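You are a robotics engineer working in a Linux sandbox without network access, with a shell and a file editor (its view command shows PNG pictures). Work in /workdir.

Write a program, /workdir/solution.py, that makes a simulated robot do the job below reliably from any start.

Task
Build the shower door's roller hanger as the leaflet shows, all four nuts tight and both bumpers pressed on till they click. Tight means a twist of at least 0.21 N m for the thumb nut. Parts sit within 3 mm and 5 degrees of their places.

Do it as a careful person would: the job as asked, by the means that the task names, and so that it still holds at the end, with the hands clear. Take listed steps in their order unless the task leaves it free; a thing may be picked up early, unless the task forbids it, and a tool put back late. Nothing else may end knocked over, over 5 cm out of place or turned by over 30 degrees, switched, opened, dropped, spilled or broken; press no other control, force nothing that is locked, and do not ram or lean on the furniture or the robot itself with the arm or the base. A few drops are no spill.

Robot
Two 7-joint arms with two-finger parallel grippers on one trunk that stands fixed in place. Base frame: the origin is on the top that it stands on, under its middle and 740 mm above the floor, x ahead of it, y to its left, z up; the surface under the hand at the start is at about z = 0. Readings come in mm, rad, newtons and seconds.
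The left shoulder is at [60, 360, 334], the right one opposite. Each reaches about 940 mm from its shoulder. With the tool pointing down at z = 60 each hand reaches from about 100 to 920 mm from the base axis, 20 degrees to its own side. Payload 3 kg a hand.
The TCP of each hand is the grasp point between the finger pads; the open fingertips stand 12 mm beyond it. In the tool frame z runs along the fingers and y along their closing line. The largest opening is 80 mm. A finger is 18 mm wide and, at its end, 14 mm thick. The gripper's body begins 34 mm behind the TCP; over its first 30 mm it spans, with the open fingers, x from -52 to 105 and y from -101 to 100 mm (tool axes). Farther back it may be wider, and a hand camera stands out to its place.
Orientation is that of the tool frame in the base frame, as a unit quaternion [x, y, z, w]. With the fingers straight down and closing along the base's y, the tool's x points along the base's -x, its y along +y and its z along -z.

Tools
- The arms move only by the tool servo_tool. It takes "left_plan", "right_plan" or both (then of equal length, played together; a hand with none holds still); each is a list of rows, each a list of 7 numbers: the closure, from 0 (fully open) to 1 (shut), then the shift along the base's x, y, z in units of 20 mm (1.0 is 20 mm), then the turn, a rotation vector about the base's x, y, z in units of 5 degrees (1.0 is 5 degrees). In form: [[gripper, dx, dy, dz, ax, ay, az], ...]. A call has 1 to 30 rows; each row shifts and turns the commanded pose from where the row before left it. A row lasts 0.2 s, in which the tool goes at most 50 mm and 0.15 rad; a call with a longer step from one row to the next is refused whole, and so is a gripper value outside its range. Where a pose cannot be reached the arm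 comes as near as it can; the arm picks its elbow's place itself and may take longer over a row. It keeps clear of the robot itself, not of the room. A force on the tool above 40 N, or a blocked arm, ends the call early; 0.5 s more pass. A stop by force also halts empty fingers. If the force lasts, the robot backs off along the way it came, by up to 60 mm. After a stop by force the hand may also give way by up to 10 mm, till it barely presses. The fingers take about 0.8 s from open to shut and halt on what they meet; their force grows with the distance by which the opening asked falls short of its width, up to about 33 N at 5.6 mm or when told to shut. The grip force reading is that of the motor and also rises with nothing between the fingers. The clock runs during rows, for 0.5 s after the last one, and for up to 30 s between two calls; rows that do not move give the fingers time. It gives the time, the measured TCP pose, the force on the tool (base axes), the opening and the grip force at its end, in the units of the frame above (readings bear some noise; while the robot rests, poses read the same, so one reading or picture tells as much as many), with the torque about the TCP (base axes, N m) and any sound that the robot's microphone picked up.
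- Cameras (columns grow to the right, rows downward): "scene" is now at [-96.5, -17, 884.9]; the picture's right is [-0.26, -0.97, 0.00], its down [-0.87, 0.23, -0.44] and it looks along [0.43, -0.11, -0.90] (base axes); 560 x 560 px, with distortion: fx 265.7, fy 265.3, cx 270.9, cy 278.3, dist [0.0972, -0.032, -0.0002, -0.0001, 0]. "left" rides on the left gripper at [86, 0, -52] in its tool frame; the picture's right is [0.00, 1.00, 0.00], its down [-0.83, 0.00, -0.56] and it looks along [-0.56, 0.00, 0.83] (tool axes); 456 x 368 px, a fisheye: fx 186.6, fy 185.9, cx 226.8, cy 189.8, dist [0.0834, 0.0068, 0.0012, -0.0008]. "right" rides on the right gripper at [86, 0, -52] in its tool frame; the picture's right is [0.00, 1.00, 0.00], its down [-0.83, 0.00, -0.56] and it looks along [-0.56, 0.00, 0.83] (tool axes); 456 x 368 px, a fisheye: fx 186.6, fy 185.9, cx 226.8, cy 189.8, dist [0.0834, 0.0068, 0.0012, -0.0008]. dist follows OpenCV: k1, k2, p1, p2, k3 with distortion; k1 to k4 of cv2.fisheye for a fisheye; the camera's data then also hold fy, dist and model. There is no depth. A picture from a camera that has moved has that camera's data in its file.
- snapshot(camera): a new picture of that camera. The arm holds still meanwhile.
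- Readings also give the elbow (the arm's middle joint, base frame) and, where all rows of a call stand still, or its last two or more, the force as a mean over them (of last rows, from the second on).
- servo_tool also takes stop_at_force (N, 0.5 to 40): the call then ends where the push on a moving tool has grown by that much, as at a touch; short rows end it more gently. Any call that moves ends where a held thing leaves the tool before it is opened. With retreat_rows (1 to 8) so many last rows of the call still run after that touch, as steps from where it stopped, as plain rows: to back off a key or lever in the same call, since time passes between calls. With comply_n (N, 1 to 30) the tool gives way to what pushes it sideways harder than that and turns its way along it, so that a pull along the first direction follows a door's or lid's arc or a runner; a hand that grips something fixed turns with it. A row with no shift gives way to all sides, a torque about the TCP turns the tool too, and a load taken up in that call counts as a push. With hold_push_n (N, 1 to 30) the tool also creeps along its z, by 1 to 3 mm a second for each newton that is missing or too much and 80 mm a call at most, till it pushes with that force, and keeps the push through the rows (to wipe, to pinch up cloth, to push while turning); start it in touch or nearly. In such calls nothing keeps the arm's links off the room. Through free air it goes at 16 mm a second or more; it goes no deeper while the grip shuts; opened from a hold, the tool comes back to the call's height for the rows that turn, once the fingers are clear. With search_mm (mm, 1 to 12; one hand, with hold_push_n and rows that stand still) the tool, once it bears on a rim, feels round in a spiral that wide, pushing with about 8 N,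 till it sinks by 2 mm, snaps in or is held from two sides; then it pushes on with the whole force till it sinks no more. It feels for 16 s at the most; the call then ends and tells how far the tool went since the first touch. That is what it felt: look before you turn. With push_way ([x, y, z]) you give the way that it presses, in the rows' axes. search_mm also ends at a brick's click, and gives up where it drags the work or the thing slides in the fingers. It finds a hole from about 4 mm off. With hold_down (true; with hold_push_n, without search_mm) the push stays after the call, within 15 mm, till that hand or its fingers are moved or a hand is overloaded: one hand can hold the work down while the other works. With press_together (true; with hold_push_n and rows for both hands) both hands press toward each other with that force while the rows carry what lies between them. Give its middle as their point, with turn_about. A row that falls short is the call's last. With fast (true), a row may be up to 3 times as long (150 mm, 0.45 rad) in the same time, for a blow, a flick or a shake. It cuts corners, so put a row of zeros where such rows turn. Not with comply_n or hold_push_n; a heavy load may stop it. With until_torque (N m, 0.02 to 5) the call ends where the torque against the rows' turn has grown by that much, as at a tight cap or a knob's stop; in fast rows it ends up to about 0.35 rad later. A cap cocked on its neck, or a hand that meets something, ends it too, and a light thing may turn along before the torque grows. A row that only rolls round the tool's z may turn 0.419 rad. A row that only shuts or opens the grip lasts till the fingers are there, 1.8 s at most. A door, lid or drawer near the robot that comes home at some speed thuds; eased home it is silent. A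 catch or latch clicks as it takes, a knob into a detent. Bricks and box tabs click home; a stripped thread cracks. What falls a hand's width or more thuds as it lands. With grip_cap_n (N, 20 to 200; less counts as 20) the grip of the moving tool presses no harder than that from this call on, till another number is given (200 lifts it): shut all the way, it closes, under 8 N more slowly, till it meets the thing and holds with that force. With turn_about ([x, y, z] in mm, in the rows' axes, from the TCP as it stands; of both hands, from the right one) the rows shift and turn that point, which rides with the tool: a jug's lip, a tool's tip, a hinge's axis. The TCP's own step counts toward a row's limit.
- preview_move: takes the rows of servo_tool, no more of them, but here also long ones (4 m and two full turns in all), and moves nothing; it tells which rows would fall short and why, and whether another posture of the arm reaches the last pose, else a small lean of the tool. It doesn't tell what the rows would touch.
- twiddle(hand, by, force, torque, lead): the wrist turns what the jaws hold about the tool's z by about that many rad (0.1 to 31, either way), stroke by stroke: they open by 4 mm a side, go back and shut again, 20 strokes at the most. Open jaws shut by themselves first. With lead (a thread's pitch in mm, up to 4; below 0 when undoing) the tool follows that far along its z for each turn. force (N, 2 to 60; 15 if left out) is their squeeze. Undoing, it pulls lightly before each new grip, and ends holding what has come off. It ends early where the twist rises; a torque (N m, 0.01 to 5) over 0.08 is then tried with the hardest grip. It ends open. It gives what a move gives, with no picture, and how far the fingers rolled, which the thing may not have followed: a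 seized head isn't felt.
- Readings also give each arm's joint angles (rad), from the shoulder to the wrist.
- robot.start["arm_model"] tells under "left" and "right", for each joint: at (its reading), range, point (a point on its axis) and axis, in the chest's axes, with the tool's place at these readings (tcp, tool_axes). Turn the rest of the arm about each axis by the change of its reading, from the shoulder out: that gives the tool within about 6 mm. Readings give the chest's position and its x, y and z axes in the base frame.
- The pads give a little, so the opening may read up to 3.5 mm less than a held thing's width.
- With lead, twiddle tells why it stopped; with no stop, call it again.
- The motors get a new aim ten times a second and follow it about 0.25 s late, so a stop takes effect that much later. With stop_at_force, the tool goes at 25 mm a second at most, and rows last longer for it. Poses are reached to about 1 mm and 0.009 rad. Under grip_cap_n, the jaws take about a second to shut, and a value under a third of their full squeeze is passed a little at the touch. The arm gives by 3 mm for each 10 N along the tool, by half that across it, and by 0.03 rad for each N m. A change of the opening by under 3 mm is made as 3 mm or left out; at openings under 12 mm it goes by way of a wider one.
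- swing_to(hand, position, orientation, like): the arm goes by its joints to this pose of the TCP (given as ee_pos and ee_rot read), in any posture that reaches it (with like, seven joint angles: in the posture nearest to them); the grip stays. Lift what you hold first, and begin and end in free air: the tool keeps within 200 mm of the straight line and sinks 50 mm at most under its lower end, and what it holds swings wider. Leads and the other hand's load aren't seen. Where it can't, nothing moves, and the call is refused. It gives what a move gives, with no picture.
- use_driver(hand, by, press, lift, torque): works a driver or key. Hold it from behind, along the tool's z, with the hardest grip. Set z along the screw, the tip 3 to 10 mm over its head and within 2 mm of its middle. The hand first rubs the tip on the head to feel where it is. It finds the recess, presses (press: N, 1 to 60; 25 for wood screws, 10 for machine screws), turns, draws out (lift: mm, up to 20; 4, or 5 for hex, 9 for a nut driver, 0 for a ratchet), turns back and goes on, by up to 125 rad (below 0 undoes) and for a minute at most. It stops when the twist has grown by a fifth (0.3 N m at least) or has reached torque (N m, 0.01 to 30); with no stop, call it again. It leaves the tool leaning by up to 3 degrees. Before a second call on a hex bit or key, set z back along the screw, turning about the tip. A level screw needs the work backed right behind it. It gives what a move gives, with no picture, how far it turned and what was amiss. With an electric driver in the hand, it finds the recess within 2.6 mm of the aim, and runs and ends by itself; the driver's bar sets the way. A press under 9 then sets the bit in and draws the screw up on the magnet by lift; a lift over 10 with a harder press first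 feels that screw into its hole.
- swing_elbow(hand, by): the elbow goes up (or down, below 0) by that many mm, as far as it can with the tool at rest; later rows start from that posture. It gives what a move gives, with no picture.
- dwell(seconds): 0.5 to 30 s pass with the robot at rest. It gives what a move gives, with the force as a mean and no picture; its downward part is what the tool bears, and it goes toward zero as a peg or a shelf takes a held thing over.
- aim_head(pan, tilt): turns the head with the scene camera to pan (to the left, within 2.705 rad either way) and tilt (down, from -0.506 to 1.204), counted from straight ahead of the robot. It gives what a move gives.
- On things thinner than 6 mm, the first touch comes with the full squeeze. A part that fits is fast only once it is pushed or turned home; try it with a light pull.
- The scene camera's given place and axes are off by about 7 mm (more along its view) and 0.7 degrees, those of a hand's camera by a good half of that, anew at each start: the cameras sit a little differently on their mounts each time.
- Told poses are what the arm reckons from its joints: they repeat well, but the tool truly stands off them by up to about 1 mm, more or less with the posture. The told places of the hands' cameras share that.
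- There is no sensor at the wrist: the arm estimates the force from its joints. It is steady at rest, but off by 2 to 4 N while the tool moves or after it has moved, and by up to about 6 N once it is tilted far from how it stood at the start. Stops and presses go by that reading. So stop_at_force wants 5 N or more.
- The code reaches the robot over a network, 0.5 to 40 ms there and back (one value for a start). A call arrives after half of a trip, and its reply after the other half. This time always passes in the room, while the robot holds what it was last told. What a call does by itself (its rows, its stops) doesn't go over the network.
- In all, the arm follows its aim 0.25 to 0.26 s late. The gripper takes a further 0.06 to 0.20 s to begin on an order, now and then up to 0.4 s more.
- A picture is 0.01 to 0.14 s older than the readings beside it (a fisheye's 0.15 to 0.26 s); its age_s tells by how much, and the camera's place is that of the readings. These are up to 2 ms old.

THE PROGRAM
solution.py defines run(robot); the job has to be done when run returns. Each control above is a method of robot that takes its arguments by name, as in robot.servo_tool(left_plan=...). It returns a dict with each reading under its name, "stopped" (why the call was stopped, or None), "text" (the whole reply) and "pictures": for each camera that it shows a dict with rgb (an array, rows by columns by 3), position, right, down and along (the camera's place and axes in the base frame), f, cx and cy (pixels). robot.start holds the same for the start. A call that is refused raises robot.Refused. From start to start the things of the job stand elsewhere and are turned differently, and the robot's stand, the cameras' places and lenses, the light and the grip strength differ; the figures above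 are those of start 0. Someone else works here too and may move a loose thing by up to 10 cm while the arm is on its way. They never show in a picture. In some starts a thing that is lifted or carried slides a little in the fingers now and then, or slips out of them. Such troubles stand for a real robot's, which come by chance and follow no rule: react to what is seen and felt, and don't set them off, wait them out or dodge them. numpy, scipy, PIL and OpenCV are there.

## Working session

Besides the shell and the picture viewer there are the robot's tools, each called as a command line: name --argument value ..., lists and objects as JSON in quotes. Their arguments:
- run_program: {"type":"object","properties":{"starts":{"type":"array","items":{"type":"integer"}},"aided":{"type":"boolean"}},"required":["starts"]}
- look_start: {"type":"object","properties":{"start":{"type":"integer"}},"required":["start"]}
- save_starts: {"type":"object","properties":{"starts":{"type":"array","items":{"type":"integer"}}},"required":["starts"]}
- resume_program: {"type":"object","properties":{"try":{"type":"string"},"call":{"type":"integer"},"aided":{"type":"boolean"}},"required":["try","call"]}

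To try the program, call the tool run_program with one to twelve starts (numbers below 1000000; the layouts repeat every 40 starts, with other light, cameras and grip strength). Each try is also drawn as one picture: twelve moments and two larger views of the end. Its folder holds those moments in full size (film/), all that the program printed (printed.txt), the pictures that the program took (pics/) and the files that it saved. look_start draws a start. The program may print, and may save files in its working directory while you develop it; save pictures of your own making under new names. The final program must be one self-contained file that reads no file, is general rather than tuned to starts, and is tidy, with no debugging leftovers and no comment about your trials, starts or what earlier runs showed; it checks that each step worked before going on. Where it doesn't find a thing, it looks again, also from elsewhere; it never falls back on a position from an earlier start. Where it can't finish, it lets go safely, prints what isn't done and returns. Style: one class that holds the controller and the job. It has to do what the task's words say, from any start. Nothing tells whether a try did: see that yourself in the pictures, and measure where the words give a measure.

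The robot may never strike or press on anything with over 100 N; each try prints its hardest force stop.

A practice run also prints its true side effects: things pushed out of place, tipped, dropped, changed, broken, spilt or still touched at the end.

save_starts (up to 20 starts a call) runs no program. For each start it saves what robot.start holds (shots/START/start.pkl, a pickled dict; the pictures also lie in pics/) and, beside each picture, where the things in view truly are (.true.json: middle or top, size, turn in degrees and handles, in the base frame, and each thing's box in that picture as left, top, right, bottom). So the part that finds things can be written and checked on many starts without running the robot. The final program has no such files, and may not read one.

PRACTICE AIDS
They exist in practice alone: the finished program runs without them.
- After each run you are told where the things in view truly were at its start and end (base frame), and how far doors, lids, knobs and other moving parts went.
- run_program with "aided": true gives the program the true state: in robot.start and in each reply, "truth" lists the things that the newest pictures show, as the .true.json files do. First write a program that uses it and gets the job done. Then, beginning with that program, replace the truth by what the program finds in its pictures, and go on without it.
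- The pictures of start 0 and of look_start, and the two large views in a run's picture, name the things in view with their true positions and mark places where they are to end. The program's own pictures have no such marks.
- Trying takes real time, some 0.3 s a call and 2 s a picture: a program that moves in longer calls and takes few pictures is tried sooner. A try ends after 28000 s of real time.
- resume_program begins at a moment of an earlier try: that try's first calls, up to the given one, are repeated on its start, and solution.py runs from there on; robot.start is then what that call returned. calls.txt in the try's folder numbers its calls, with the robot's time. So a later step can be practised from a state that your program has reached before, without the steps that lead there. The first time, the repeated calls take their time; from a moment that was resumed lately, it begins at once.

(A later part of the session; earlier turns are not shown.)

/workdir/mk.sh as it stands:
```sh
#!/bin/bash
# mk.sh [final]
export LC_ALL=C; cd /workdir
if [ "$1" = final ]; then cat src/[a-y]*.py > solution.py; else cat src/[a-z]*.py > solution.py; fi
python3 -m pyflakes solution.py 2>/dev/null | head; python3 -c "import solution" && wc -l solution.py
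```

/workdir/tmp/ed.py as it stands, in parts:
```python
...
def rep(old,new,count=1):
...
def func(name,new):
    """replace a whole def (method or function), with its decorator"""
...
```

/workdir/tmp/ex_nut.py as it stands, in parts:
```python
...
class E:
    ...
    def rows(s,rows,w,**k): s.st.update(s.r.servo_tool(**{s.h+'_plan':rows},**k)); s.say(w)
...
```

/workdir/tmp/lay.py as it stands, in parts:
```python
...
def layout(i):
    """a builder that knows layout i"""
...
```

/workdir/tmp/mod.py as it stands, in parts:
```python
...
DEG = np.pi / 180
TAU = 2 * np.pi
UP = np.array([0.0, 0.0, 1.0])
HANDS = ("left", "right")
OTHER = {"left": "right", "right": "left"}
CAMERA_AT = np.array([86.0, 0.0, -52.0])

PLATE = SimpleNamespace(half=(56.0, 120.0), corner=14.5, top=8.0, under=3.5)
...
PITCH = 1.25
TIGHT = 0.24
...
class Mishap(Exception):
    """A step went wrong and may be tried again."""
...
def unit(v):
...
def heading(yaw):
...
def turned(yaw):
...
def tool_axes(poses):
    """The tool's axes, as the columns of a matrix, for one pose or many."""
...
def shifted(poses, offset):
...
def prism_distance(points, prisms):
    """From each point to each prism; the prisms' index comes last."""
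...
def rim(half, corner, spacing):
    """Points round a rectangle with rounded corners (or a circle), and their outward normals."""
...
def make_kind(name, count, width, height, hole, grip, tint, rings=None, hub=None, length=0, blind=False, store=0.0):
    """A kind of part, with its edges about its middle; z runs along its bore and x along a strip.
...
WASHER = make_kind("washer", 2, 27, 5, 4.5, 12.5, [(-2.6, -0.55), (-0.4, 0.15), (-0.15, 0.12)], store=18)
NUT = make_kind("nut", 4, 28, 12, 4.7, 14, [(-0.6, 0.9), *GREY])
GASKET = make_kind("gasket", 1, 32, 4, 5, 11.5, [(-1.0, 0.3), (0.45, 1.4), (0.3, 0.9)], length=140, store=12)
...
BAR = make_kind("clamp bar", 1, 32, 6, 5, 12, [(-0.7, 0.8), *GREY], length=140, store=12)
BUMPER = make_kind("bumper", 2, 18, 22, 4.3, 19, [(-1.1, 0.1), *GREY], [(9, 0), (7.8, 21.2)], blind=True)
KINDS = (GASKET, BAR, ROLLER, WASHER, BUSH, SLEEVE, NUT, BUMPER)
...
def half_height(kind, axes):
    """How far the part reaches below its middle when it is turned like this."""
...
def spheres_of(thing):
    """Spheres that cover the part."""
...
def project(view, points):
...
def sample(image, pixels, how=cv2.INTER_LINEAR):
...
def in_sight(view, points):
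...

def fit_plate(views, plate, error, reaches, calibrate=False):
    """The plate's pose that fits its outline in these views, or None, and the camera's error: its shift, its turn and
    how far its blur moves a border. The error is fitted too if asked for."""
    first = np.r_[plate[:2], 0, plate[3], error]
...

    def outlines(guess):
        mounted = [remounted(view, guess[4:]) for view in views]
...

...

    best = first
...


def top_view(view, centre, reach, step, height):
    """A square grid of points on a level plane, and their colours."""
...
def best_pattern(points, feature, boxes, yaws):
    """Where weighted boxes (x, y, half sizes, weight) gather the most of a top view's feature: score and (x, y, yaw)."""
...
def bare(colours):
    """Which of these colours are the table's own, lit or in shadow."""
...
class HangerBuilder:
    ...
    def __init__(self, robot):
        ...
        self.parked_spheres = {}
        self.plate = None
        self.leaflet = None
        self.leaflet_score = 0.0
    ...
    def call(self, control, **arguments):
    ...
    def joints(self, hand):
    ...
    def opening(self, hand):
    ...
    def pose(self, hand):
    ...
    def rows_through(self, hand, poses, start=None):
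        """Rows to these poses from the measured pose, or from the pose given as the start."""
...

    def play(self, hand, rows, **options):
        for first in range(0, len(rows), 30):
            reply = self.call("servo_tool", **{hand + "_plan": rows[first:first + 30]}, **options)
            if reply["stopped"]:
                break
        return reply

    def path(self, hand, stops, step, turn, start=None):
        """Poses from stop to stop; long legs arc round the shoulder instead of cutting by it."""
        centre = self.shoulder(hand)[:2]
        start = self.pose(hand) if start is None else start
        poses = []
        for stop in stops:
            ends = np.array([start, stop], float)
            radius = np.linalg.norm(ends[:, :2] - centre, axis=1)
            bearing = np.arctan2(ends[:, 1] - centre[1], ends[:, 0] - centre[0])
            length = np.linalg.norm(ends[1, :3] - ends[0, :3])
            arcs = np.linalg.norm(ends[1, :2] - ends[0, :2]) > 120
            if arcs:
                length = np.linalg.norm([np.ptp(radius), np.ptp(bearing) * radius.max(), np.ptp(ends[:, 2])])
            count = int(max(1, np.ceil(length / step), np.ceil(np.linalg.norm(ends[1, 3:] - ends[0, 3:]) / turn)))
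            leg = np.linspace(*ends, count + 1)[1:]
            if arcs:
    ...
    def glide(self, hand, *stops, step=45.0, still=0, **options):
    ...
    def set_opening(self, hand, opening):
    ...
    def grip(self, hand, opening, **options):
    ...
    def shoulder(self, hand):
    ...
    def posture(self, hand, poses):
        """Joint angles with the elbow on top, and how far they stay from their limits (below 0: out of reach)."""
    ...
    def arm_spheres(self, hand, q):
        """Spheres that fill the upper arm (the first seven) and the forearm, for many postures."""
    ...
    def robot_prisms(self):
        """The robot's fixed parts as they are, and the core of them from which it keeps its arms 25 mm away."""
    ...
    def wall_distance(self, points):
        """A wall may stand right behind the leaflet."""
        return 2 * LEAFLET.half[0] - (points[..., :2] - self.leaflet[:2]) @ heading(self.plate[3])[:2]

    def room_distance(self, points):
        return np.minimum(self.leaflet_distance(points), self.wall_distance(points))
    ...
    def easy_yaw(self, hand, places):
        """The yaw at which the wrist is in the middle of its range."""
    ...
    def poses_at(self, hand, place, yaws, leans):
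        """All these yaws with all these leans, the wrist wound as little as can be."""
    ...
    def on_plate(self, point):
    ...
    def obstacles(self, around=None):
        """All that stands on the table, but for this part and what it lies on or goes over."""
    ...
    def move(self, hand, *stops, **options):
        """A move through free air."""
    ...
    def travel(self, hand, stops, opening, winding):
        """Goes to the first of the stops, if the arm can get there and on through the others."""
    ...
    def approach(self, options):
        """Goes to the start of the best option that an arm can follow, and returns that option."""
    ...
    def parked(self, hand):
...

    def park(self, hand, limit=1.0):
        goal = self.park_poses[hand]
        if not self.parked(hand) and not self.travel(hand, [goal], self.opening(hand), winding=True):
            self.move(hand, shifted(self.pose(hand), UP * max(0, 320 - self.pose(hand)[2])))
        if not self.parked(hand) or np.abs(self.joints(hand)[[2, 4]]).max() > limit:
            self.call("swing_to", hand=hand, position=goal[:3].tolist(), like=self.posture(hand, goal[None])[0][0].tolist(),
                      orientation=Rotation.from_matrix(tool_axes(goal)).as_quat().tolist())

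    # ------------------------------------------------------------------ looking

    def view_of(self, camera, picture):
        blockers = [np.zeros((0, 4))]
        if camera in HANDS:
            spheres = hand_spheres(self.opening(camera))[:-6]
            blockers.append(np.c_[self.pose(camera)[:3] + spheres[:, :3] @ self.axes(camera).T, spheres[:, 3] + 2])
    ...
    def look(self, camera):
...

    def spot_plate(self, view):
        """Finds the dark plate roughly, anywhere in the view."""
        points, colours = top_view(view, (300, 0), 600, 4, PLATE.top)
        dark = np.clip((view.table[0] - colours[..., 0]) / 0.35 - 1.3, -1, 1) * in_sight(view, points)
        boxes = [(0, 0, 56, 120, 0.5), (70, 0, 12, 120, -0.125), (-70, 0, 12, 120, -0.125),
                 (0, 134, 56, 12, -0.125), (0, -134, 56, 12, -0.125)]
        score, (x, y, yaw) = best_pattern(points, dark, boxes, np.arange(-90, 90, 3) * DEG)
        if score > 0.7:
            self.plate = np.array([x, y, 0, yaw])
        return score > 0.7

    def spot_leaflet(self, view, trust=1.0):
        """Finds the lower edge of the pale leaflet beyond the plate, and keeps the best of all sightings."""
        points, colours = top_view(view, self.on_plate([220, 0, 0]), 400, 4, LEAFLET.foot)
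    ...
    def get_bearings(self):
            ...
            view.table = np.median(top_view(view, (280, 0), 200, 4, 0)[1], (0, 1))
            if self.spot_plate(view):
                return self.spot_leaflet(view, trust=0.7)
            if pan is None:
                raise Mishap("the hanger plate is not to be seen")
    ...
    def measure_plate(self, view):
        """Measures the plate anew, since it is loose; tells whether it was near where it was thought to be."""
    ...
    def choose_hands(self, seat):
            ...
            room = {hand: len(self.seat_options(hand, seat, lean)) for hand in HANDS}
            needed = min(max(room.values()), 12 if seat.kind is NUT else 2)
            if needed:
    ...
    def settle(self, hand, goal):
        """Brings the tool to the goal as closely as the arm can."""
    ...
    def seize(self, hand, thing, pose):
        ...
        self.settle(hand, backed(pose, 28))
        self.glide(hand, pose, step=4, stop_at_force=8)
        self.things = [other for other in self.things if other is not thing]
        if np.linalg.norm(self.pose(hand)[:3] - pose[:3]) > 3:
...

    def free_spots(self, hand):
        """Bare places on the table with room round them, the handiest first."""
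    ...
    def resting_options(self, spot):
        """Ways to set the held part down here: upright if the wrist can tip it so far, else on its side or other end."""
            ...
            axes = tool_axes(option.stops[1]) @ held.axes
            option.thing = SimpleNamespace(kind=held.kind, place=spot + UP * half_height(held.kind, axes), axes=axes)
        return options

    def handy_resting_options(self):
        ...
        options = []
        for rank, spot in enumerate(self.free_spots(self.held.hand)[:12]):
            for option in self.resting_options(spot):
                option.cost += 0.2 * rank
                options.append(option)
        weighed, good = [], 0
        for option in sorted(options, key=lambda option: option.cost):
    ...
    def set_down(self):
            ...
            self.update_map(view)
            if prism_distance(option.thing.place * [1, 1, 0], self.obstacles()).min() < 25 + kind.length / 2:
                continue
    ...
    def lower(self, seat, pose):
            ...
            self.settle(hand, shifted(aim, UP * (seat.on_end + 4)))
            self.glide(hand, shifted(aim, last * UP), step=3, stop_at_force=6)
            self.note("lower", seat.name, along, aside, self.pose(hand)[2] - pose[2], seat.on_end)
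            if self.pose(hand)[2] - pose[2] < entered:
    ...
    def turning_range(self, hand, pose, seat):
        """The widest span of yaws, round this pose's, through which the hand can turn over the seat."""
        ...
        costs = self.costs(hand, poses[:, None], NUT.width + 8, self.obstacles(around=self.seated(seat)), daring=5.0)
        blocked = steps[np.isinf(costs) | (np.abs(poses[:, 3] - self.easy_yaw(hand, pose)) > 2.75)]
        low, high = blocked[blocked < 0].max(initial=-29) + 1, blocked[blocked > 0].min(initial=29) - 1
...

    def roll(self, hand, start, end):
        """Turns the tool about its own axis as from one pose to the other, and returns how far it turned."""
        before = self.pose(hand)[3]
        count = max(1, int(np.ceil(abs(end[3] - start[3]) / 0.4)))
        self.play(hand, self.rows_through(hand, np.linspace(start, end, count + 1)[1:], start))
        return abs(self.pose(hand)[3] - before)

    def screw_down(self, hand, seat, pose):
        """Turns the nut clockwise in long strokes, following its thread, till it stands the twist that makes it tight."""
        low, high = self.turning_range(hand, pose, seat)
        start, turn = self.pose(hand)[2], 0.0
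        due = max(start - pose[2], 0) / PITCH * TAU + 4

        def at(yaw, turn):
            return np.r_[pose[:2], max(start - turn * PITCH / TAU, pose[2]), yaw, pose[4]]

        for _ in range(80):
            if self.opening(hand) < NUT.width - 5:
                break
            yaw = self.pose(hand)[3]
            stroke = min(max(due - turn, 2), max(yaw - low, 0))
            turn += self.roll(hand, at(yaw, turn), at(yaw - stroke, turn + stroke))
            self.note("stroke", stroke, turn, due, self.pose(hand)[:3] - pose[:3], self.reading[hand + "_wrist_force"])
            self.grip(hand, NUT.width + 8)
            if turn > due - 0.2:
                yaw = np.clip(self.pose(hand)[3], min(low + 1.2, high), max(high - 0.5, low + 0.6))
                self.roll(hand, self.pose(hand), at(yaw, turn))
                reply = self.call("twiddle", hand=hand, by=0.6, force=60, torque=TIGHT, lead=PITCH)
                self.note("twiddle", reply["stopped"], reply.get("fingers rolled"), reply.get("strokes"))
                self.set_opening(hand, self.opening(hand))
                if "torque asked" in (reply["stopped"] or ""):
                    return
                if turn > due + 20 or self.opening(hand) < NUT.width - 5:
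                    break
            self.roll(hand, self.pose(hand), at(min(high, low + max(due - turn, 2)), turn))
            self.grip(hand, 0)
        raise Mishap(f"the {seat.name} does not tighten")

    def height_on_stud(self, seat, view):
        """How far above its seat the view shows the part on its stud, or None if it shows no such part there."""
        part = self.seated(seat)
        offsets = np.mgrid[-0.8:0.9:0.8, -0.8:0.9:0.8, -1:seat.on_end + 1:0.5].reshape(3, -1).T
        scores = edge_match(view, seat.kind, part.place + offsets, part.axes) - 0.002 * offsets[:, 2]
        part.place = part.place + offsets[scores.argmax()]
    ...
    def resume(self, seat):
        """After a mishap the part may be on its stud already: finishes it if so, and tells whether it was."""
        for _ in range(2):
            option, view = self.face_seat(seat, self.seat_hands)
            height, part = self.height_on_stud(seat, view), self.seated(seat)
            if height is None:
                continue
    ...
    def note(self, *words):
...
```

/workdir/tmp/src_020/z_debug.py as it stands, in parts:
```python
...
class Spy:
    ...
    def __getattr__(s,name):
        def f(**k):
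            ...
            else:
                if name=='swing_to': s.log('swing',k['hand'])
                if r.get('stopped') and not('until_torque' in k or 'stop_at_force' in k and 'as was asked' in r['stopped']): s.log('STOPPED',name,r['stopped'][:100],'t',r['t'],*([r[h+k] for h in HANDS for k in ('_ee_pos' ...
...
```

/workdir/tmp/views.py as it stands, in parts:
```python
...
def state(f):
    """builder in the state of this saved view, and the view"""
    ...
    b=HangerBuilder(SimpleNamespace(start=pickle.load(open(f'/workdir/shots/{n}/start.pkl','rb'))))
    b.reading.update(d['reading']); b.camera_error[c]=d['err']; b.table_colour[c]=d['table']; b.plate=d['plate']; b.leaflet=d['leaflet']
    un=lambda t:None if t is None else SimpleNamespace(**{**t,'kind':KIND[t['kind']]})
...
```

```bash
cd /workdir && python3 - <<'EOF'
import sys; sys.path.insert(0,'tmp')
from ed import *
rep('NUT = make_kind("nut", 4, 28, 12, 4.7, 14,','NUT = make_kind("nut", 4, 28, 12, 4.7, 16,')
rep("[(9, 0), (7.8, 21.2)]","[(9, 0), (8, 21.6)]")
rep("- 0.002 * offsets[:, 2]","- (0.01 if seat.kind.length else 0.002) * offsets[:, 2]")
rep("> 2.75)]","> 2.55)]")
func('roll','''
    def roll(self, hand, start, end):
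        """Turns the tool about its own axis as from one pose to the other, and returns how far it turned."""
        before = self.pose(hand)[3]
        count = max(1, int(np.ceil(abs(end[3] - start[3]) / 0.4)))
        self.play(hand, self.rows_through(hand, np.linspace(start, end, count + 1)[1:], start))
        return abs(self.pose(hand)[3] - before)
''')
func('screw_down','''
    def screw_down(self, hand, seat, pose):
        """Turns the nut clockwise in long strokes, following its thread, till it stands the twist that makes it tight."""
        low, high = self.turning_range(hand, pose, seat)
        start, turn = self.pose(hand)[2], 0.0
        due = max(start - pose[2], 0) / PITCH * TAU + 3

        def at(yaw, turn):
            return np.r_[pose[:2], max(start - turn * PITCH / TAU, pose[2]), yaw, pose[4]]

        def wind_to(yaw):
            """Turns the open fingers round the nut, keeping them centred on it."""
            now = self.pose(hand)[3]
            if np.linalg.norm(self.pose(hand)[:3] - at(now, turn)[:3]) > 2:
                self.settle(hand, at(now, turn))
            self.roll(hand, at(now, turn), at(yaw, turn))
            if np.linalg.norm(self.pose(hand)[:3] - at(yaw, turn)[:3]) > 1:
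                self.settle(hand, at(yaw, turn))

        while turn < due + 20 and self.opening(hand) > NUT.width - 5:
            yaw = self.pose(hand)[3]
            stroke = min(max(due - turn, 2), max(yaw - low, 0))
            turn += max(self.roll(hand, at(yaw, turn), at(yaw - stroke, turn + stroke)), 0.1)
            self.note("stroke", stroke, turn, due, self.pose(hand)[:3] - pose[:3], self.reading[hand + "_wrist_force"])
            self.grip(hand, NUT.width + 10)
            if turn > due - 0.2:
                wind_to(np.clip(self.pose(hand)[3], min(low + 1.2, high), max(high - 0.5, low + 0.6)))
                reply = self.call("twiddle", hand=hand, by=0.6, force=60, torque=TIGHT, lead=PITCH)
                self.note("twiddle", reply["stopped"], reply.get("fingers rolled"), reply.get("strokes"), self.pose(hand)[:3] - pose[:3])
                self.set_opening(hand, self.opening(hand))
                if "torque asked" in (reply["stopped"] or ""):
                    return
            wind_to(min(high, low + max(due - turn, 2)))
            self.grip(hand, 0)
        raise Mishap(f"the {seat.name} does not tighten")
''')
rep("""            self.glide(hand, shifted(aim, last * UP), step=3, stop_at_force=6)
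""","""            self.glide(hand, shifted(aim, last * UP), step=3, stop_at_force=11 if kind is BUMPER else 6)
""")
rep("""            needed = min(max(room.values()), 12 if seat.kind is NUT else 2)""","""            needed = min(max(room.values()), 12 if seat.kind is NUT else 1 if seat.kind.length else 2)""")
rep("""        self.glide(hand, pose, step=4, stop_at_force=8)
""","""        for _ in range(2):
            if not self.glide(hand, pose, step=4, stop_at_force=8)["stopped"]:
                break
""")
func('free_spots','''
    def room_round(self, thing):
        """The gap between the part's outline and all else; none where the table was not seen to be bare."""
        line = spheres_of(thing)[:, :3] * [1, 1, 0]
        known = set(map(tuple, np.round(line / 40) * 40)) <= self.bare_spots
        return known * min(prism_distance(line, self.obstacles()).min(), self.room_distance(line).min() - 30) - thing.kind.radius

    def free_spots(self, hand):
        """Bare places on the table with room round them, the handiest first."""
        spots = np.array(list(self.bare_spots))
        room = np.minimum.reduce([prism_distance(spots, self.obstacles()).min(1), self.room_distance(spots) - 50,
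                                  prism_distance(spots, self.robot_prisms()[0]).min(1) - 70])
        strain = {either: np.maximum(np.abs(np.linalg.norm((spots - self.shoulder(either))[:, :2], axis=1) - 470) - 120, 0)
                  for either in HANDS}
        costs = (np.maximum(80 - room, 0) + strain[hand] / 2 + np.min([strain[either] for either in self.seat_hands], 0)
                 + np.linalg.norm(spots - self.pose(hand)[:3], axis=1) / 20 + np.linalg.norm(spots - self.plate[:3], axis=1) / 15)
        return spots[room > 30][np.argsort(costs[room > 30])]
''')
rep("""            option.thing = SimpleNamespace(kind=held.kind, place=spot + UP * half_height(held.kind, axes), axes=axes)
        return options
""","""            option.thing = SimpleNamespace(kind=held.kind, place=spot + UP * half_height(held.kind, axes), axes=axes)
        return [option for option in options if self.room_round(option.thing) > 16]
""")
rep("""        for rank, spot in enumerate(self.free_spots(self.held.hand)[:12]):
            for option in self.resting_options(spot):
                option.cost += 0.2 * rank
                options.append(option)
""","""        usable = filter(None, map(self.resting_options, self.free_spots(self.held.hand)))
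        for rank, options_there in enumerate(islice(usable, 14)):
            for option in options_there:
                option.cost += 0.2 * rank
                options.append(option)
""")
rep("if prism_distance(option.thing.place * [1, 1, 0], self.obstacles()).min() < 25 + kind.length / 2:","if self.room_round(option.thing) < 12:")
func('calibrate','''
    def calibration_options(self, hand, along, turn):
        """Poses that show the plate, best over this spot of its length and with the wrist turned so far."""
        side, options = np.sign(self.shoulder(hand)[1]), []
        for shift in product((0, 70), (0, -70 * side, -140 * side), (0, 70)):
            place = self.on_plate(np.add([0, side * along, 110], shift))
            poses = self.poses_at(hand, place, np.arange(24) * 15 * DEG, np.array([0, -25, 25]) * DEG)
            sight = unit(np.einsum("ni,nij->nj", self.plate[:3] - poses[:, :3], tool_axes(poses)) - CAMERA_AT)
            extra = (6 * np.abs(poses[:, 3] - self.easy_yaw(hand, place) - side * turn) + np.linalg.norm(shift) / 20
                     + 8 * np.abs(poses[:, 4]) + 40 * np.maximum(np.arccos(sight @ CAMERA_LOOKS) - 35 * DEG, 0))
            options += self.options(hand, poses[:, None], 80, self.obstacles(), extra)
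        return options

    def calibrate(self, hand):
        """Works out how the hand's camera really sits, from the plate's outline seen with the wrist turned three ways."""
        views = [self.look(hand) for along, turn in ((70, 1.8), (0, 0.5), (-70, -0.8))
                 if self.approach(self.calibration_options(hand, along, turn))]
        plate = None
        if len(views) > 1:
            border = self.plate[:3] + rim((96, 160), 40, 6)[0] @ turned(self.plate[3]).T
            self.table_colour[hand] = views[0].table = np.median(
                np.vstack([sample(view.colour, project(view, border))[in_sight(view, border)] for view in views]), 0)
            self.spot_plate(views[0])
            plate, self.camera_error[hand] = fit_plate(views, self.plate, np.zeros(7), (20, 12, 6, 3, 2), calibrate=True)
        if plate is None:
            raise Mishap(f"the {hand} hand's camera does not make out the plate")
        self.plate = plate
''')
rep("CAMERA_AT = np.array([86.0, 0.0, -52.0])","CAMERA_AT = np.array([86.0, 0.0, -52.0])\nCAMERA_LOOKS = np.array([-0.559, 0.0, 0.829])")
func('spot_plate','''
    def spot_plate(self, view):
        """Finds the dark plate roughly, anywhere in the view. The parts that are on it hide some of it."""
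        points, colours = top_view(view, (300, 0), 600, 4, PLATE.top)
        dark = np.clip((view.table[0] - colours[..., 0]) / 0.35 - 1.3, -1, 1) * in_sight(view, points)
        boxes = [(0, 0, 56, 120, 0.5), (70, 0, 12, 120, -0.125), (-70, 0, 12, 120, -0.125),
                 (0, 134, 56, 12, -0.125), (0, -134, 56, 12, -0.125)]
        score, (x, y, yaw) = best_pattern(points, dark, boxes, self.plate[3] + np.arange(-90, 90, 3) * DEG)
        found = score > 0.7 - 0.025 * len(self.done)
        if found:
            self.plate = np.array([x, y, 0, yaw])
        return found
''')
rep("        self.plate = None\n","        self.plate = np.zeros(4)\n        self.to_wall = None\n")
rep("""            if self.spot_plate(view):
                return self.spot_leaflet(view, trust=0.7)""","""            if self.spot_plate(view):
                self.to_wall = heading(self.plate[3])[:2]
                return self.spot_leaflet(view, trust=0.7)""")
rep("@ heading(self.plate[3])[:2]\n\n    def room","@ self.to_wall\n\n    def room")
func('play','''
    def play(self, hand, rows, **options):
        """Plays the rows; a few at a time, with an eye on the elbow, if that could reach the wall."""
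        cramped = self.leaflet is not None and self.wall_distance(self.shoulder(hand)) < 400 and len(rows) > 1 and not options
        count = 3 if cramped else 30
        for first in range(0, len(rows), count):
            reply = self.call("servo_tool", **{hand + "_plan": rows[first:first + count]}, **options)
            if reply["stopped"]:
                break
            if cramped:
                self.mind_elbow(hand)
        return reply

    def mind_elbow(self, hand):
        """Brings the elbow back on top if it has drifted toward the wall."""
        postures = np.vstack([self.joints(hand), self.posture(hand, self.pose(hand)[None])[0]])
        centres, radii = self.arm_spheres(hand, postures)
        gap, gap_on_top = (self.room_distance(centres) - radii)[:, 3:].min(1)
        self.note("  elbow", hand, gap, gap_on_top, self.reading[hand + "_elbow"]) if gap < 110 else None
        if gap < min(110, gap_on_top - 25):
            self.call("swing_elbow", hand=hand, by=200)
''')
func('park','''
    def park(self, hand, limit=1.0):
        """Takes the arm out of the other's way, and there gives it a fresh posture if it is twisted past the limit."""
        goal = self.park_poses[hand]
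        if not self.parked(hand) and not self.travel(hand, [goal], self.opening(hand), winding=True):
            self.move(hand, shifted(self.pose(hand), UP * max(0, 320 - self.pose(hand)[2])))
        if not self.parked(hand) or np.abs(self.joints(hand)[[2, 4]]).max() > limit:
            try:
                self.call("swing_to", hand=hand, position=goal[:3].tolist(), like=self.posture(hand, goal[None])[0][0].tolist(),
                          orientation=Rotation.from_matrix(tool_axes(goal)).as_quat().tolist())
            except self.robot.Refused:
                if not self.parked(hand):
                    raise
''')
rep("if name=='swing_to': s.log('swing',k['hand'])","if name[:5]=='swing': s.log(name,k['hand'],r[k['hand']+'_elbow'],r['stopped'])")
EOF
sed -i "s/b.plate=d\['plate'\]; b.leaflet=d\['leaflet'\]/b.plate=d['plate']; b.leaflet=d['leaflet']; b.to_wall=heading(b.plate[3])[:2]/" tmp/views.py
./mk.sh; cd tmp; cat > t1.py <<'EOF'
from lay import *
# plate spotting with parts on it
import collections
S=collections.defaultdict(list)
old=best_pattern
import mod
def spy(*a):
    r=old(*a); spy.r=r; return r
mod.best_pattern=spy
for f in sorted(glob.glob('../runs/020_start[157]/v*_look_from.pkl')+glob.glob('../runs/020_start[1357]/v*_fasten.pkl')):
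    b,v=state(f)
    if not b.done or v.who=='fasten' and len(b.done)%4!=3: continue
    p=b.plate.copy(); ok=b.spot_plate(v); m=ok and b.measure_plate(v)
    print(f[12:],len(b.done),'cam-plate',(v.place-p[:3]).round(),'score %.2f'%spy.r[0],ok,m,(b.plate-p)*[1,1,1,57]) if (v.who=='fasten' or v.place[2]>250) and v.t<850+(f[17]!='1')*999 else None
for i in (0,26,38,22):
    b=layout(i)
    for h in HANDS:
        print(i,h,[(lambda o:((o.stops[0,:3]-b.plate[:3]).round(),(o.stops[0,3:]/DEG).round(),round(o.cost,1)))(min(b.calibration_options(h,a,t),key=lambda o:o.cost)) for a,t in ((70, 1.8), (0, 0.5), (-70, -0.8))])
EOF
python3 t1.py | sed 's/array//g; s/np.float64//g'
```

```text
1677 solution.py
start1/v029_fasten.pkl 3 cam-plate [  43. -147.  140.] score 0.55 False False [0. 0. 0. 0.]
start1/v041_fasten.pkl 7 cam-plate [113. -68. 149.] score 0.64 True True [ 3.7  -0.31  1.09  2.05]
start1/v056_fasten.pkl 11 cam-plate [-38. -79. 140.] score 0.40 False False [0. 0. 0. 0.]
start1/v060_look_from.pkl 12 cam-plate [  4.   5. 296.] score 0.49 True True [ -3.53  92.7   -0.49 -19.09]
start1/v061_look_from.pkl 12 cam-plate [-74.  86. 326.] score 0.57 True True [ -4.07  92.15  -0.8  -19.12]
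start1/v062_look_from.pkl 12 cam-plate [-77. -74. 326.] score 0.45 True True [ -3.58  92.37  -0.2  -19.21]
start1/v064_look_from.pkl 12 cam-plate [ -4.  -4. 296.] score 0.53 True True [ -3.71  94.42   0.17 -19.06]
start1/v065_look_from.pkl 12 cam-plate [-81.  76. 326.] score 0.58 True False [-362.21 -135.03   -0.03  -44.77]
start1/v066_look_from.pkl 12 cam-plate [-86. -75. 326.] score 0.53 True False [-366.21 -103.03   -0.03   83.57]
start3/v028_fasten.pkl 3 cam-plate [  43. -150.  138.] score 0.64 True True [-0.14  0.06 -0.07 -0.05]
start3/v045_fasten.pkl 7 cam-plate [105. -86. 138.] score 0.63 True True [-0.73  0.68 -0.79 -0.09]
start3/v079_fasten.pkl 11 cam-plate [-39. -81. 137.] score 0.43 True True [-0.09  0.16 -0.07 -0.02]
start3/v100_fasten.pkl 15 cam-plate [ -63. -178.  137.] score 0.43 True True [-0.2   0.08  0.18  0.2 ]
start5/v025_fasten.pkl 3 cam-plate [-60. -47. 145.] score 0.69 True True [ 0.12 -0.04 -0.06 -0.01]
start5/v040_fasten.pkl 7 cam-plate [ 108. -102.  145.] score 0.65 True True [ 0.14  1.31 -0.04 -0.64]
start5/v052_fasten.pkl 11 cam-plate [-39. -81. 142.] score 0.43 True True [-0.12  0.17 -0.1   0.02]
start5/v081_fasten.pkl 15 cam-plate [   6. -178.  136.] score 0.50 True True [ 0.06  0.5  -0.12 -0.08]
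start7/v030_fasten.pkl 3 cam-plate [  45. -157.  144.] score 0.59 False False [0. 0. 0. 0.]
start7/v042_fasten.pkl 7 cam-plate [-63. -59. 144.] score 0.73 True True [-0.43  0.04 -0.41 -1.05]
start7/v054_fasten.pkl 11 cam-plate [-31.  78. 135.] score 0.39 False False [0. 0. 0. 0.]
start7/v092_fasten.pkl 15 cam-plate [  24. -144.  137.] score 0.55 True True [ 0.11 -0.02  0.21 -0.13]
0 left [(([  0.,  70., 110.]), ([-0.,  0.]), (1.5)), (([  0.,   0., 110.]), ([-75.,   0.]), (0.8)), (([  0., -70., 110.]), ([-150.,    0.]), (1.0))]
0 right [(([  0., -70., 110.]), ([-15.,   0.]), (2.9)), (([  0.,   0., 110.]), ([60.,  0.]), (1.9)), (([  0.,  70., 110.]), ([150.,   0.]), (1.2))]
26 left [(([  0.,  70., 110.]), ([-15.,   0.]), (1.7)), (([  0.,   0., 110.]), ([-90.,   0.]), (1.2)), (([  0., -70., 110.]), ([-165.,  -25.]), (4.6))]
26 right [(([  0., -70., 110.]), ([-45.,  25.]), (7.8)), (([  0.,   0., 110.]), ([45., 25.]), (6.7)), (([ 70.,  70., 110.]), ([120.,   0.]), (6.1))]
38 left [(([  0.,  70., 110.]), ([-0.,  0.]), (1.3)), (([  0.,   0., 110.]), ([-75.,   0.]), (1.3)), (([  0., -70., 110.]), ([-150.,    0.]), (1.5))]
38 right [(([  0., -70., 110.]), ([-45.,  25.]), (6.3)), (([  0.,   0., 110.]), ([45.,  0.]), (4.1)), (([  0.,  70., 110.]), ([120.,   0.]), (3.1))]
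22 left [(([ 49.,  49., 110.]), ([0., 0.]), (3.0)), (([  0.,   0., 110.]), ([-90.,   0.]), (2.7)), (([-49., -49., 110.]), ([-165.,    0.]), (3.8))]
22 right [(([-49., -49., 110.]), ([15.,  0.]), (3.5)), (([  0.,   0., 110.]), ([90.,  0.]), (1.8)), (([ 49.,  49., 110.]), ([150.,   0.]), (1.5))]
```

```bash
cd /workdir && ls src && wc -l src/*.py && cat mk.sh && cat src/a0_head.py src/a1_shapes.py
```

```text
a0_head.py
a1_shapes.py
a2_vision.py
b0_motion.py
c0_plan.py
d0_look.py
e0_handle.py
f0_job.py
y0_run.py
z_debug.py
  133 src/a0_head.py
  111 src/a1_shapes.py
  216 src/a2_vision.py
  227 src/b0_motion.py
  187 src/c0_plan.py
  232 src/d0_look.py
  281 src/e0_handle.py
  231 src/f0_job.py
    2 src/y0_run.py
   57 src/z_debug.py
 1677 total
#!/bin/bash
# mk.sh [final]
export LC_ALL=C; cd /workdir
if [ "$1" = final ]; then cat src/[a-y]*.py > solution.py; else cat src/[a-z]*.py > solution.py; fi
python3 -m pyflakes solution.py 2>/dev/null | head; python3 -c "import solution" && wc -l solution.py
"""Builds the shower door's roller hanger: bushes, rollers, washers and nuts on the axle studs;
gasket, sleeves, clamp bar and nuts on the clamp studs; a bumper on each pin.

Lengths are in mm and angles in rad. A tool pose is (x, y, z, yaw, lean): the fingers close along
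a level line that yaw turns about the vertical, and lean tips the tool about that line (above 0:
the hand camera goes up). Yaw is not wrapped, so it also tells how far the wrist is wound.
"""
from itertools import chain, islice, product
from types import SimpleNamespace

import cv2
import numpy as np
from scipy.optimize import least_squares
from scipy.spatial.transform import Rotation

DEG = np.pi / 180
TAU = 2 * np.pi
UP = np.array([0.0, 0.0, 1.0])
HANDS = ("left", "right")
OTHER = {"left": "right", "right": "left"}
CAMERA_AT = np.array([86.0, 0.0, -52.0])
CAMERA_LOOKS = np.array([-0.559, 0.0, 0.829])

PLATE = SimpleNamespace(half=(56.0, 120.0), corner=14.5, top=8.0, under=3.5)
LEAFLET = SimpleNamespace(half=(97.0, 210.0), top=266.0, foot=9.0, slope=58.4 * DEG)
LEVEL = np.eye(3)[:2]
UPSIDE_DOWN = np.diag([-1.0, 1.0, -1.0])
LEANS = np.array([-32, -25, -12, 0, 15, 30, 42, 50]) * DEG
STEEP_LEANS = np.array([-32, -25, 42, 50, 55]) * DEG
TRAVEL_Z = 90.0
LOOK_BACK = 45.0
PITCH = 1.25
TIGHT = 0.24
SEEN_SEATED = 4.5
PROBES = sorted(((1.2 * a + 0.6 * (b % 2), 1.05 * b) for a in range(-2, 3) for b in range(-2, 3)),
                key=lambda probe: np.hypot(probe[0] - 0.1, 1.2 * probe[1]))[:15]


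class Mishap(Exception):
    """A step went wrong and may be tried again."""


# ---------------------------------------------------------------------- geometry

def unit(v):
    return v / np.maximum(np.linalg.norm(v, axis=-1, keepdims=True), 1e-9)


def wrap(angle, period=TAU):
    return (angle + period / 2) % period - period / 2


def heading(yaw):
    return np.array([np.cos(yaw), np.sin(yaw), 0.0])


def turned(yaw):
    return Rotation.from_rotvec(yaw * UP).as_matrix()


def tipped(angle):
    return Rotation.from_rotvec([0, angle, 0]).as_matrix()


def tool_axes(poses):
    """The tool's axes, as the columns of a matrix, for one pose or many."""
    poses = np.asarray(poses, float)
    cy, sy, cl, sl = np.cos(poses[..., 3]), np.sin(poses[..., 3]), np.cos(poses[..., 4]), np.sin(poses[..., 4])
    x = np.stack([-cy * cl, -sy * cl, sl], -1)
    y = np.stack([-sy, cy, 0 * cy], -1)
    return np.stack([x, y, np.cross(x, y)], -1)


def shifted(poses, offset):
    poses = np.array(poses, float)
    poses[..., :3] += offset
    return poses


def backed(poses, distance):
    return shifted(poses, -tool_axes(poses)[..., 2] * np.asarray(distance)[..., None])


def raised(poses, height):
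    """Backed along the fingers till the TCP is at least that high."""
    poses = np.asarray(poses, float)
    return backed(poses, np.maximum(height - poses[..., 2], 0) / np.cos(poses[..., 4]))


def prism(place, yaw, half, radius, top):
    """An upright obstacle: a rectangle of these half sizes, grown by the radius."""
    return np.array([place[0], place[1], yaw, half[0], half[1], radius, top], float)


def prism_distance(points, prisms):
    """From each point to each prism; the prisms' index comes last."""
    x, y, yaw, half_x, half_y, radius, top = np.asarray(prisms, float).reshape(-1, 7).T
    dx, dy = points[..., :1] - x, points[..., 1:2] - y
    along = np.maximum(np.abs(dx * np.cos(yaw) + dy * np.sin(yaw)) - half_x, 0)
    across = np.maximum(np.abs(dy * np.cos(yaw) - dx * np.sin(yaw)) - half_y, 0)
    side, above = np.hypot(along, across) - radius, points[..., 2:] - top
    return np.hypot(np.maximum(side, 0), np.maximum(above, 0)) + np.minimum(np.maximum(side, above), 0)


def hand_spheres(opening):
    """Spheres (x, y, z, radius) in the tool frame that fill the fingers, hand, camera and wrist."""
    pad = opening / 2
    half = [(x, pad + y, 9, 3) for x in (-6, 0, 6) for y in (3, 11)]
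    half += [(0, pad + 9, -1, 9), (0, pad + 12, -13, 11), (0, pad + 15, -25, 12)]
    half += [(x, y, -50, 16) for x in (-10, 10) for y in (14, 38, 62, 85)]
    half += [(0, y, -80, 29) for y in (15, 45, 73)]
    half += [(-44, y, z, 9) for y in (7, 22) for z in (-54, -80)]
    whole = half + [(x, -y, z, r) for x, y, z, r in half]
    whole += [(92, 0, -64, 19), (60, 0, -82, 9), (45, 45, -135, 28), (0, 0, -145, 46), (0, 0, -190, 48), (0, 0, -235, 50)]
    return np.array(whole, float)


def lowest_tcp(lean):
    """The TCP's height above a surface that the fingertips just clear."""
    return 13.2 * np.cos(lean) + 9.8 * np.abs(np.sin(lean))


def by_fingertips(poses):
    """The poses that bring the lowest of the shut fingertips to where these poses have the TCP."""
    poses = np.asarray(poses, float)
    return shifted(backed(poses, 12), 9 * np.sign(poses[..., 4:]) * tool_axes(poses)[..., 0])


def hand_side(poses):
    """The level direction from the fingertips to a leaning hand."""
    return np.sign(poses[:, 4:]) * np.c_[np.cos(poses[:, 3]), np.sin(poses[:, 3]), np.zeros(len(poses))]


# ---------------------------------------------------------------------- the parts and their seats

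def rim(half, corner, spacing):
    """Points round a rectangle with rounded corners (or a circle), and their outward normals."""
    inner = np.array(half) - corner
    count = 4 * int(np.ceil(max(corner * TAU / spacing, 16) / 4)) if corner else 0
    normals = [heading(TAU * (k + 0.5) / count)[:2] for k in range(count)]
    points = [np.sign(normal) * inner + corner * normal for normal in normals]
    for normal in np.array([[1, 0], [-1, 0], [0, 1], [0, -1]]):
        count = int(2 * inner @ np.abs(normal[::-1]) / spacing)
        points += [normal * half + normal[::-1] * inner * (2 * (k + 0.5) / count - 1) for k in range(count)]
        normals += [normal] * count
    return np.c_[points, np.zeros(len(points))], np.c_[normals, np.zeros(len(normals))]


def circle(radius):
    return rim((radius, radius), radius, 3.0)


def make_kind(name, count, width, height, hole, grip, tint, rings=None, hub=None, length=0, blind=False, store=0.0):
    """A kind of part, with its edges about its middle; z runs along its bore and x along a strip.

    grip: the TCP's height above its bottom. tint: ranges of brightness, warmth and redness against the table's.
    rings: (radius, height) of its round edges if it is no plain cylinder. store: how high it lies at first."""
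    half = (length / 2 or width / 2, width / 2)
    holes_at = (-45, 45) if length else (0,)
    rings, edges = np.array(rings or [(width / 2, 0), (width / 2, height)], float), []
    taper = np.arctan2(rings[-2, 0] - rings[-1, 0], rings[-1, 1] - rings[-2, 1])
    for radius, z in rings:
        points, normals = rim(half, 0, 4.0) if length else circle(radius)
        edges.append((points + UP * z, normals, normals, np.full(len(points), 1 if z else -1)))
    for radius in filter(None, (hole, hub)):
        points, normals = circle(radius)
        edges += [(points + [x, 0, z], normals, 0 * normals, np.full(len(points), 1 if z else -1))
                  for x in holes_at for z in ((0,) if blind else (0, height))]
    points, outward, sides, ends = map(np.concatenate, zip(*edges))
    flanks = [(side * width / 2, z - height / 2) for z in np.arange(3, height - 2, 2.5) for side in (1, -1) if not length]
    return SimpleNamespace(name=name, count=count, width=width, height=height, hole=hole, grip=grip, store=store,
                           tint=np.array(tint).T, length=length, holes_at=holes_at, blind=blind, one_way=bool(taper > 0),
                           radius=rings[:, 0].max(), rings=rings - [0, height / 2], on_side=tipped(TAU / 4 + taper),
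                           points=points - UP * height / 2, tangents=np.cross(UP, outward), sides=sides, ends=ends,
                           flanks=np.array(flanks).reshape(-1, 2))


GREY = [(-0.4, -0.07), (-0.16, 0.02)]
BUSH = make_kind("bush", 2, 15, 20, 4.6, 20, [(-1.2, 0.7), (0.22, 1.3), (-0.03, 0.3)], [(11, 0), (11, 3), (7.5, 20)])
ROLLER = make_kind("roller", 2, 50, 16, 8, 14, [(-0.15, 0.9), *GREY], hub=13)
WASHER = make_kind("washer", 2, 27, 5, 4.5, 12.5, [(-2.6, -0.55), (-0.4, 0.15), (-0.15, 0.12)], store=18)
NUT = make_kind("nut", 4, 28, 12, 4.7, 16, [(-0.6, 0.9), *GREY])
GASKET = make_kind("gasket", 1, 32, 4, 5, 11.5, [(-1.0, 0.3), (0.45, 1.4), (0.3, 0.9)], length=140, store=12)
SLEEVE = make_kind("sleeve", 2, 18, 10, 4.6, 13, [(-1.3, 0.3), (-1.5, -0.4), (-0.8, -0.17)])
BAR = make_kind("clamp bar", 1, 32, 6, 5, 12, [(-0.7, 0.8), *GREY], length=140, store=12)
BUMPER = make_kind("bumper", 2, 18, 22, 4.3, 19, [(-1.1, 0.1), *GREY], [(9, 0), (8, 21.6)], blind=True)
KINDS = (GASKET, BAR, ROLLER, WASHER, BUSH, SLEEVE, NUT, BUMPER)

AXLE_STUD, CLAMP_STUD, PIN = (26, 70, 44), (-33, 45, 39), (-33, 103, 18)
LEAFLET_STEPS = [(BUSH, AXLE_STUD, 8), (ROLLER, AXLE_STUD, 11), (WASHER, AXLE_STUD, 28), (NUT, AXLE_STUD, 33),
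                 (GASKET, CLAMP_STUD, 8), (SLEEVE, CLAMP_STUD, 12), (BAR, CLAMP_STUD, 22), (NUT, CLAMP_STUD, 28),
                 (BUMPER, PIN, 8)]
SEATS = [SimpleNamespace(kind=kind, middle=np.array([x, side * y, bottom + kind.height / 2]), on_end=top - bottom,
                         name={1: "left ", 0: "", -1: "right "}[side] + kind.name
                         + {AXLE_STUD: " (axle stud)", CLAMP_STUD: " (clamp studs)", PIN: ""}[x, y, top])
         for kind, (x, y, top), bottom in LEAFLET_STEPS for side in ((0,) if kind.length else (1, -1))]


def standing(thing):
    return abs(thing.axes[2, 2]) > 0.7


def upright(thing):
    return standing(thing) and (thing.axes[2, 2] > 0 or not thing.kind.one_way)


def half_height(kind, axes):
    """How far the part reaches below its middle when it is turned like this."""
    steep = axes[..., 2, 2:]
    return np.max(np.sqrt(np.maximum(1 - steep ** 2, 0)) * (kind.length / 2 or kind.rings[:, 0]) - steep * kind.rings[:, 1], -1)


def yaw_of(thing):
    x, y, _ = thing.axes[:, 0 if standing(thing) else 2]
    return np.arctan2(y, x)


def across(thing, poses):
    """Whether the fingers close square to the part's bore in these poses."""
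    return np.abs(tool_axes(poses)[..., 1] @ thing.axes[:, 2]) < 0.2


def widest(thing):
    """The most that can lie between fingers that close on the part."""
    kind = thing.kind
    return kind.width if upright(thing) else 2 * kind.radius if standing(thing) else np.hypot(2 * kind.radius, kind.height)


def prism_of(thing):
    kind, top = thing.kind, thing.place[2] + half_height(thing.kind, -thing.axes)
    if kind.length:
        return prism(thing.place, yaw_of(thing), (kind.length / 2, kind.width / 2), 0, top)
    if standing(thing):
        return prism(thing.place, 0, (0, 0), kind.radius, top)
    return prism(thing.place, yaw_of(thing), (kind.height / 2, kind.radius), 0, top)


def spheres_of(thing):
    """Spheres that cover the part."""
    along = np.linspace(-60, 60, 7) if thing.kind.length else np.zeros(1)
    radius = np.hypot(thing.kind.radius, thing.kind.height / 2) + 2
    return np.c_[thing.place + np.outer(along, thing.axes[:, 0]), np.full(len(along), radius)]
```

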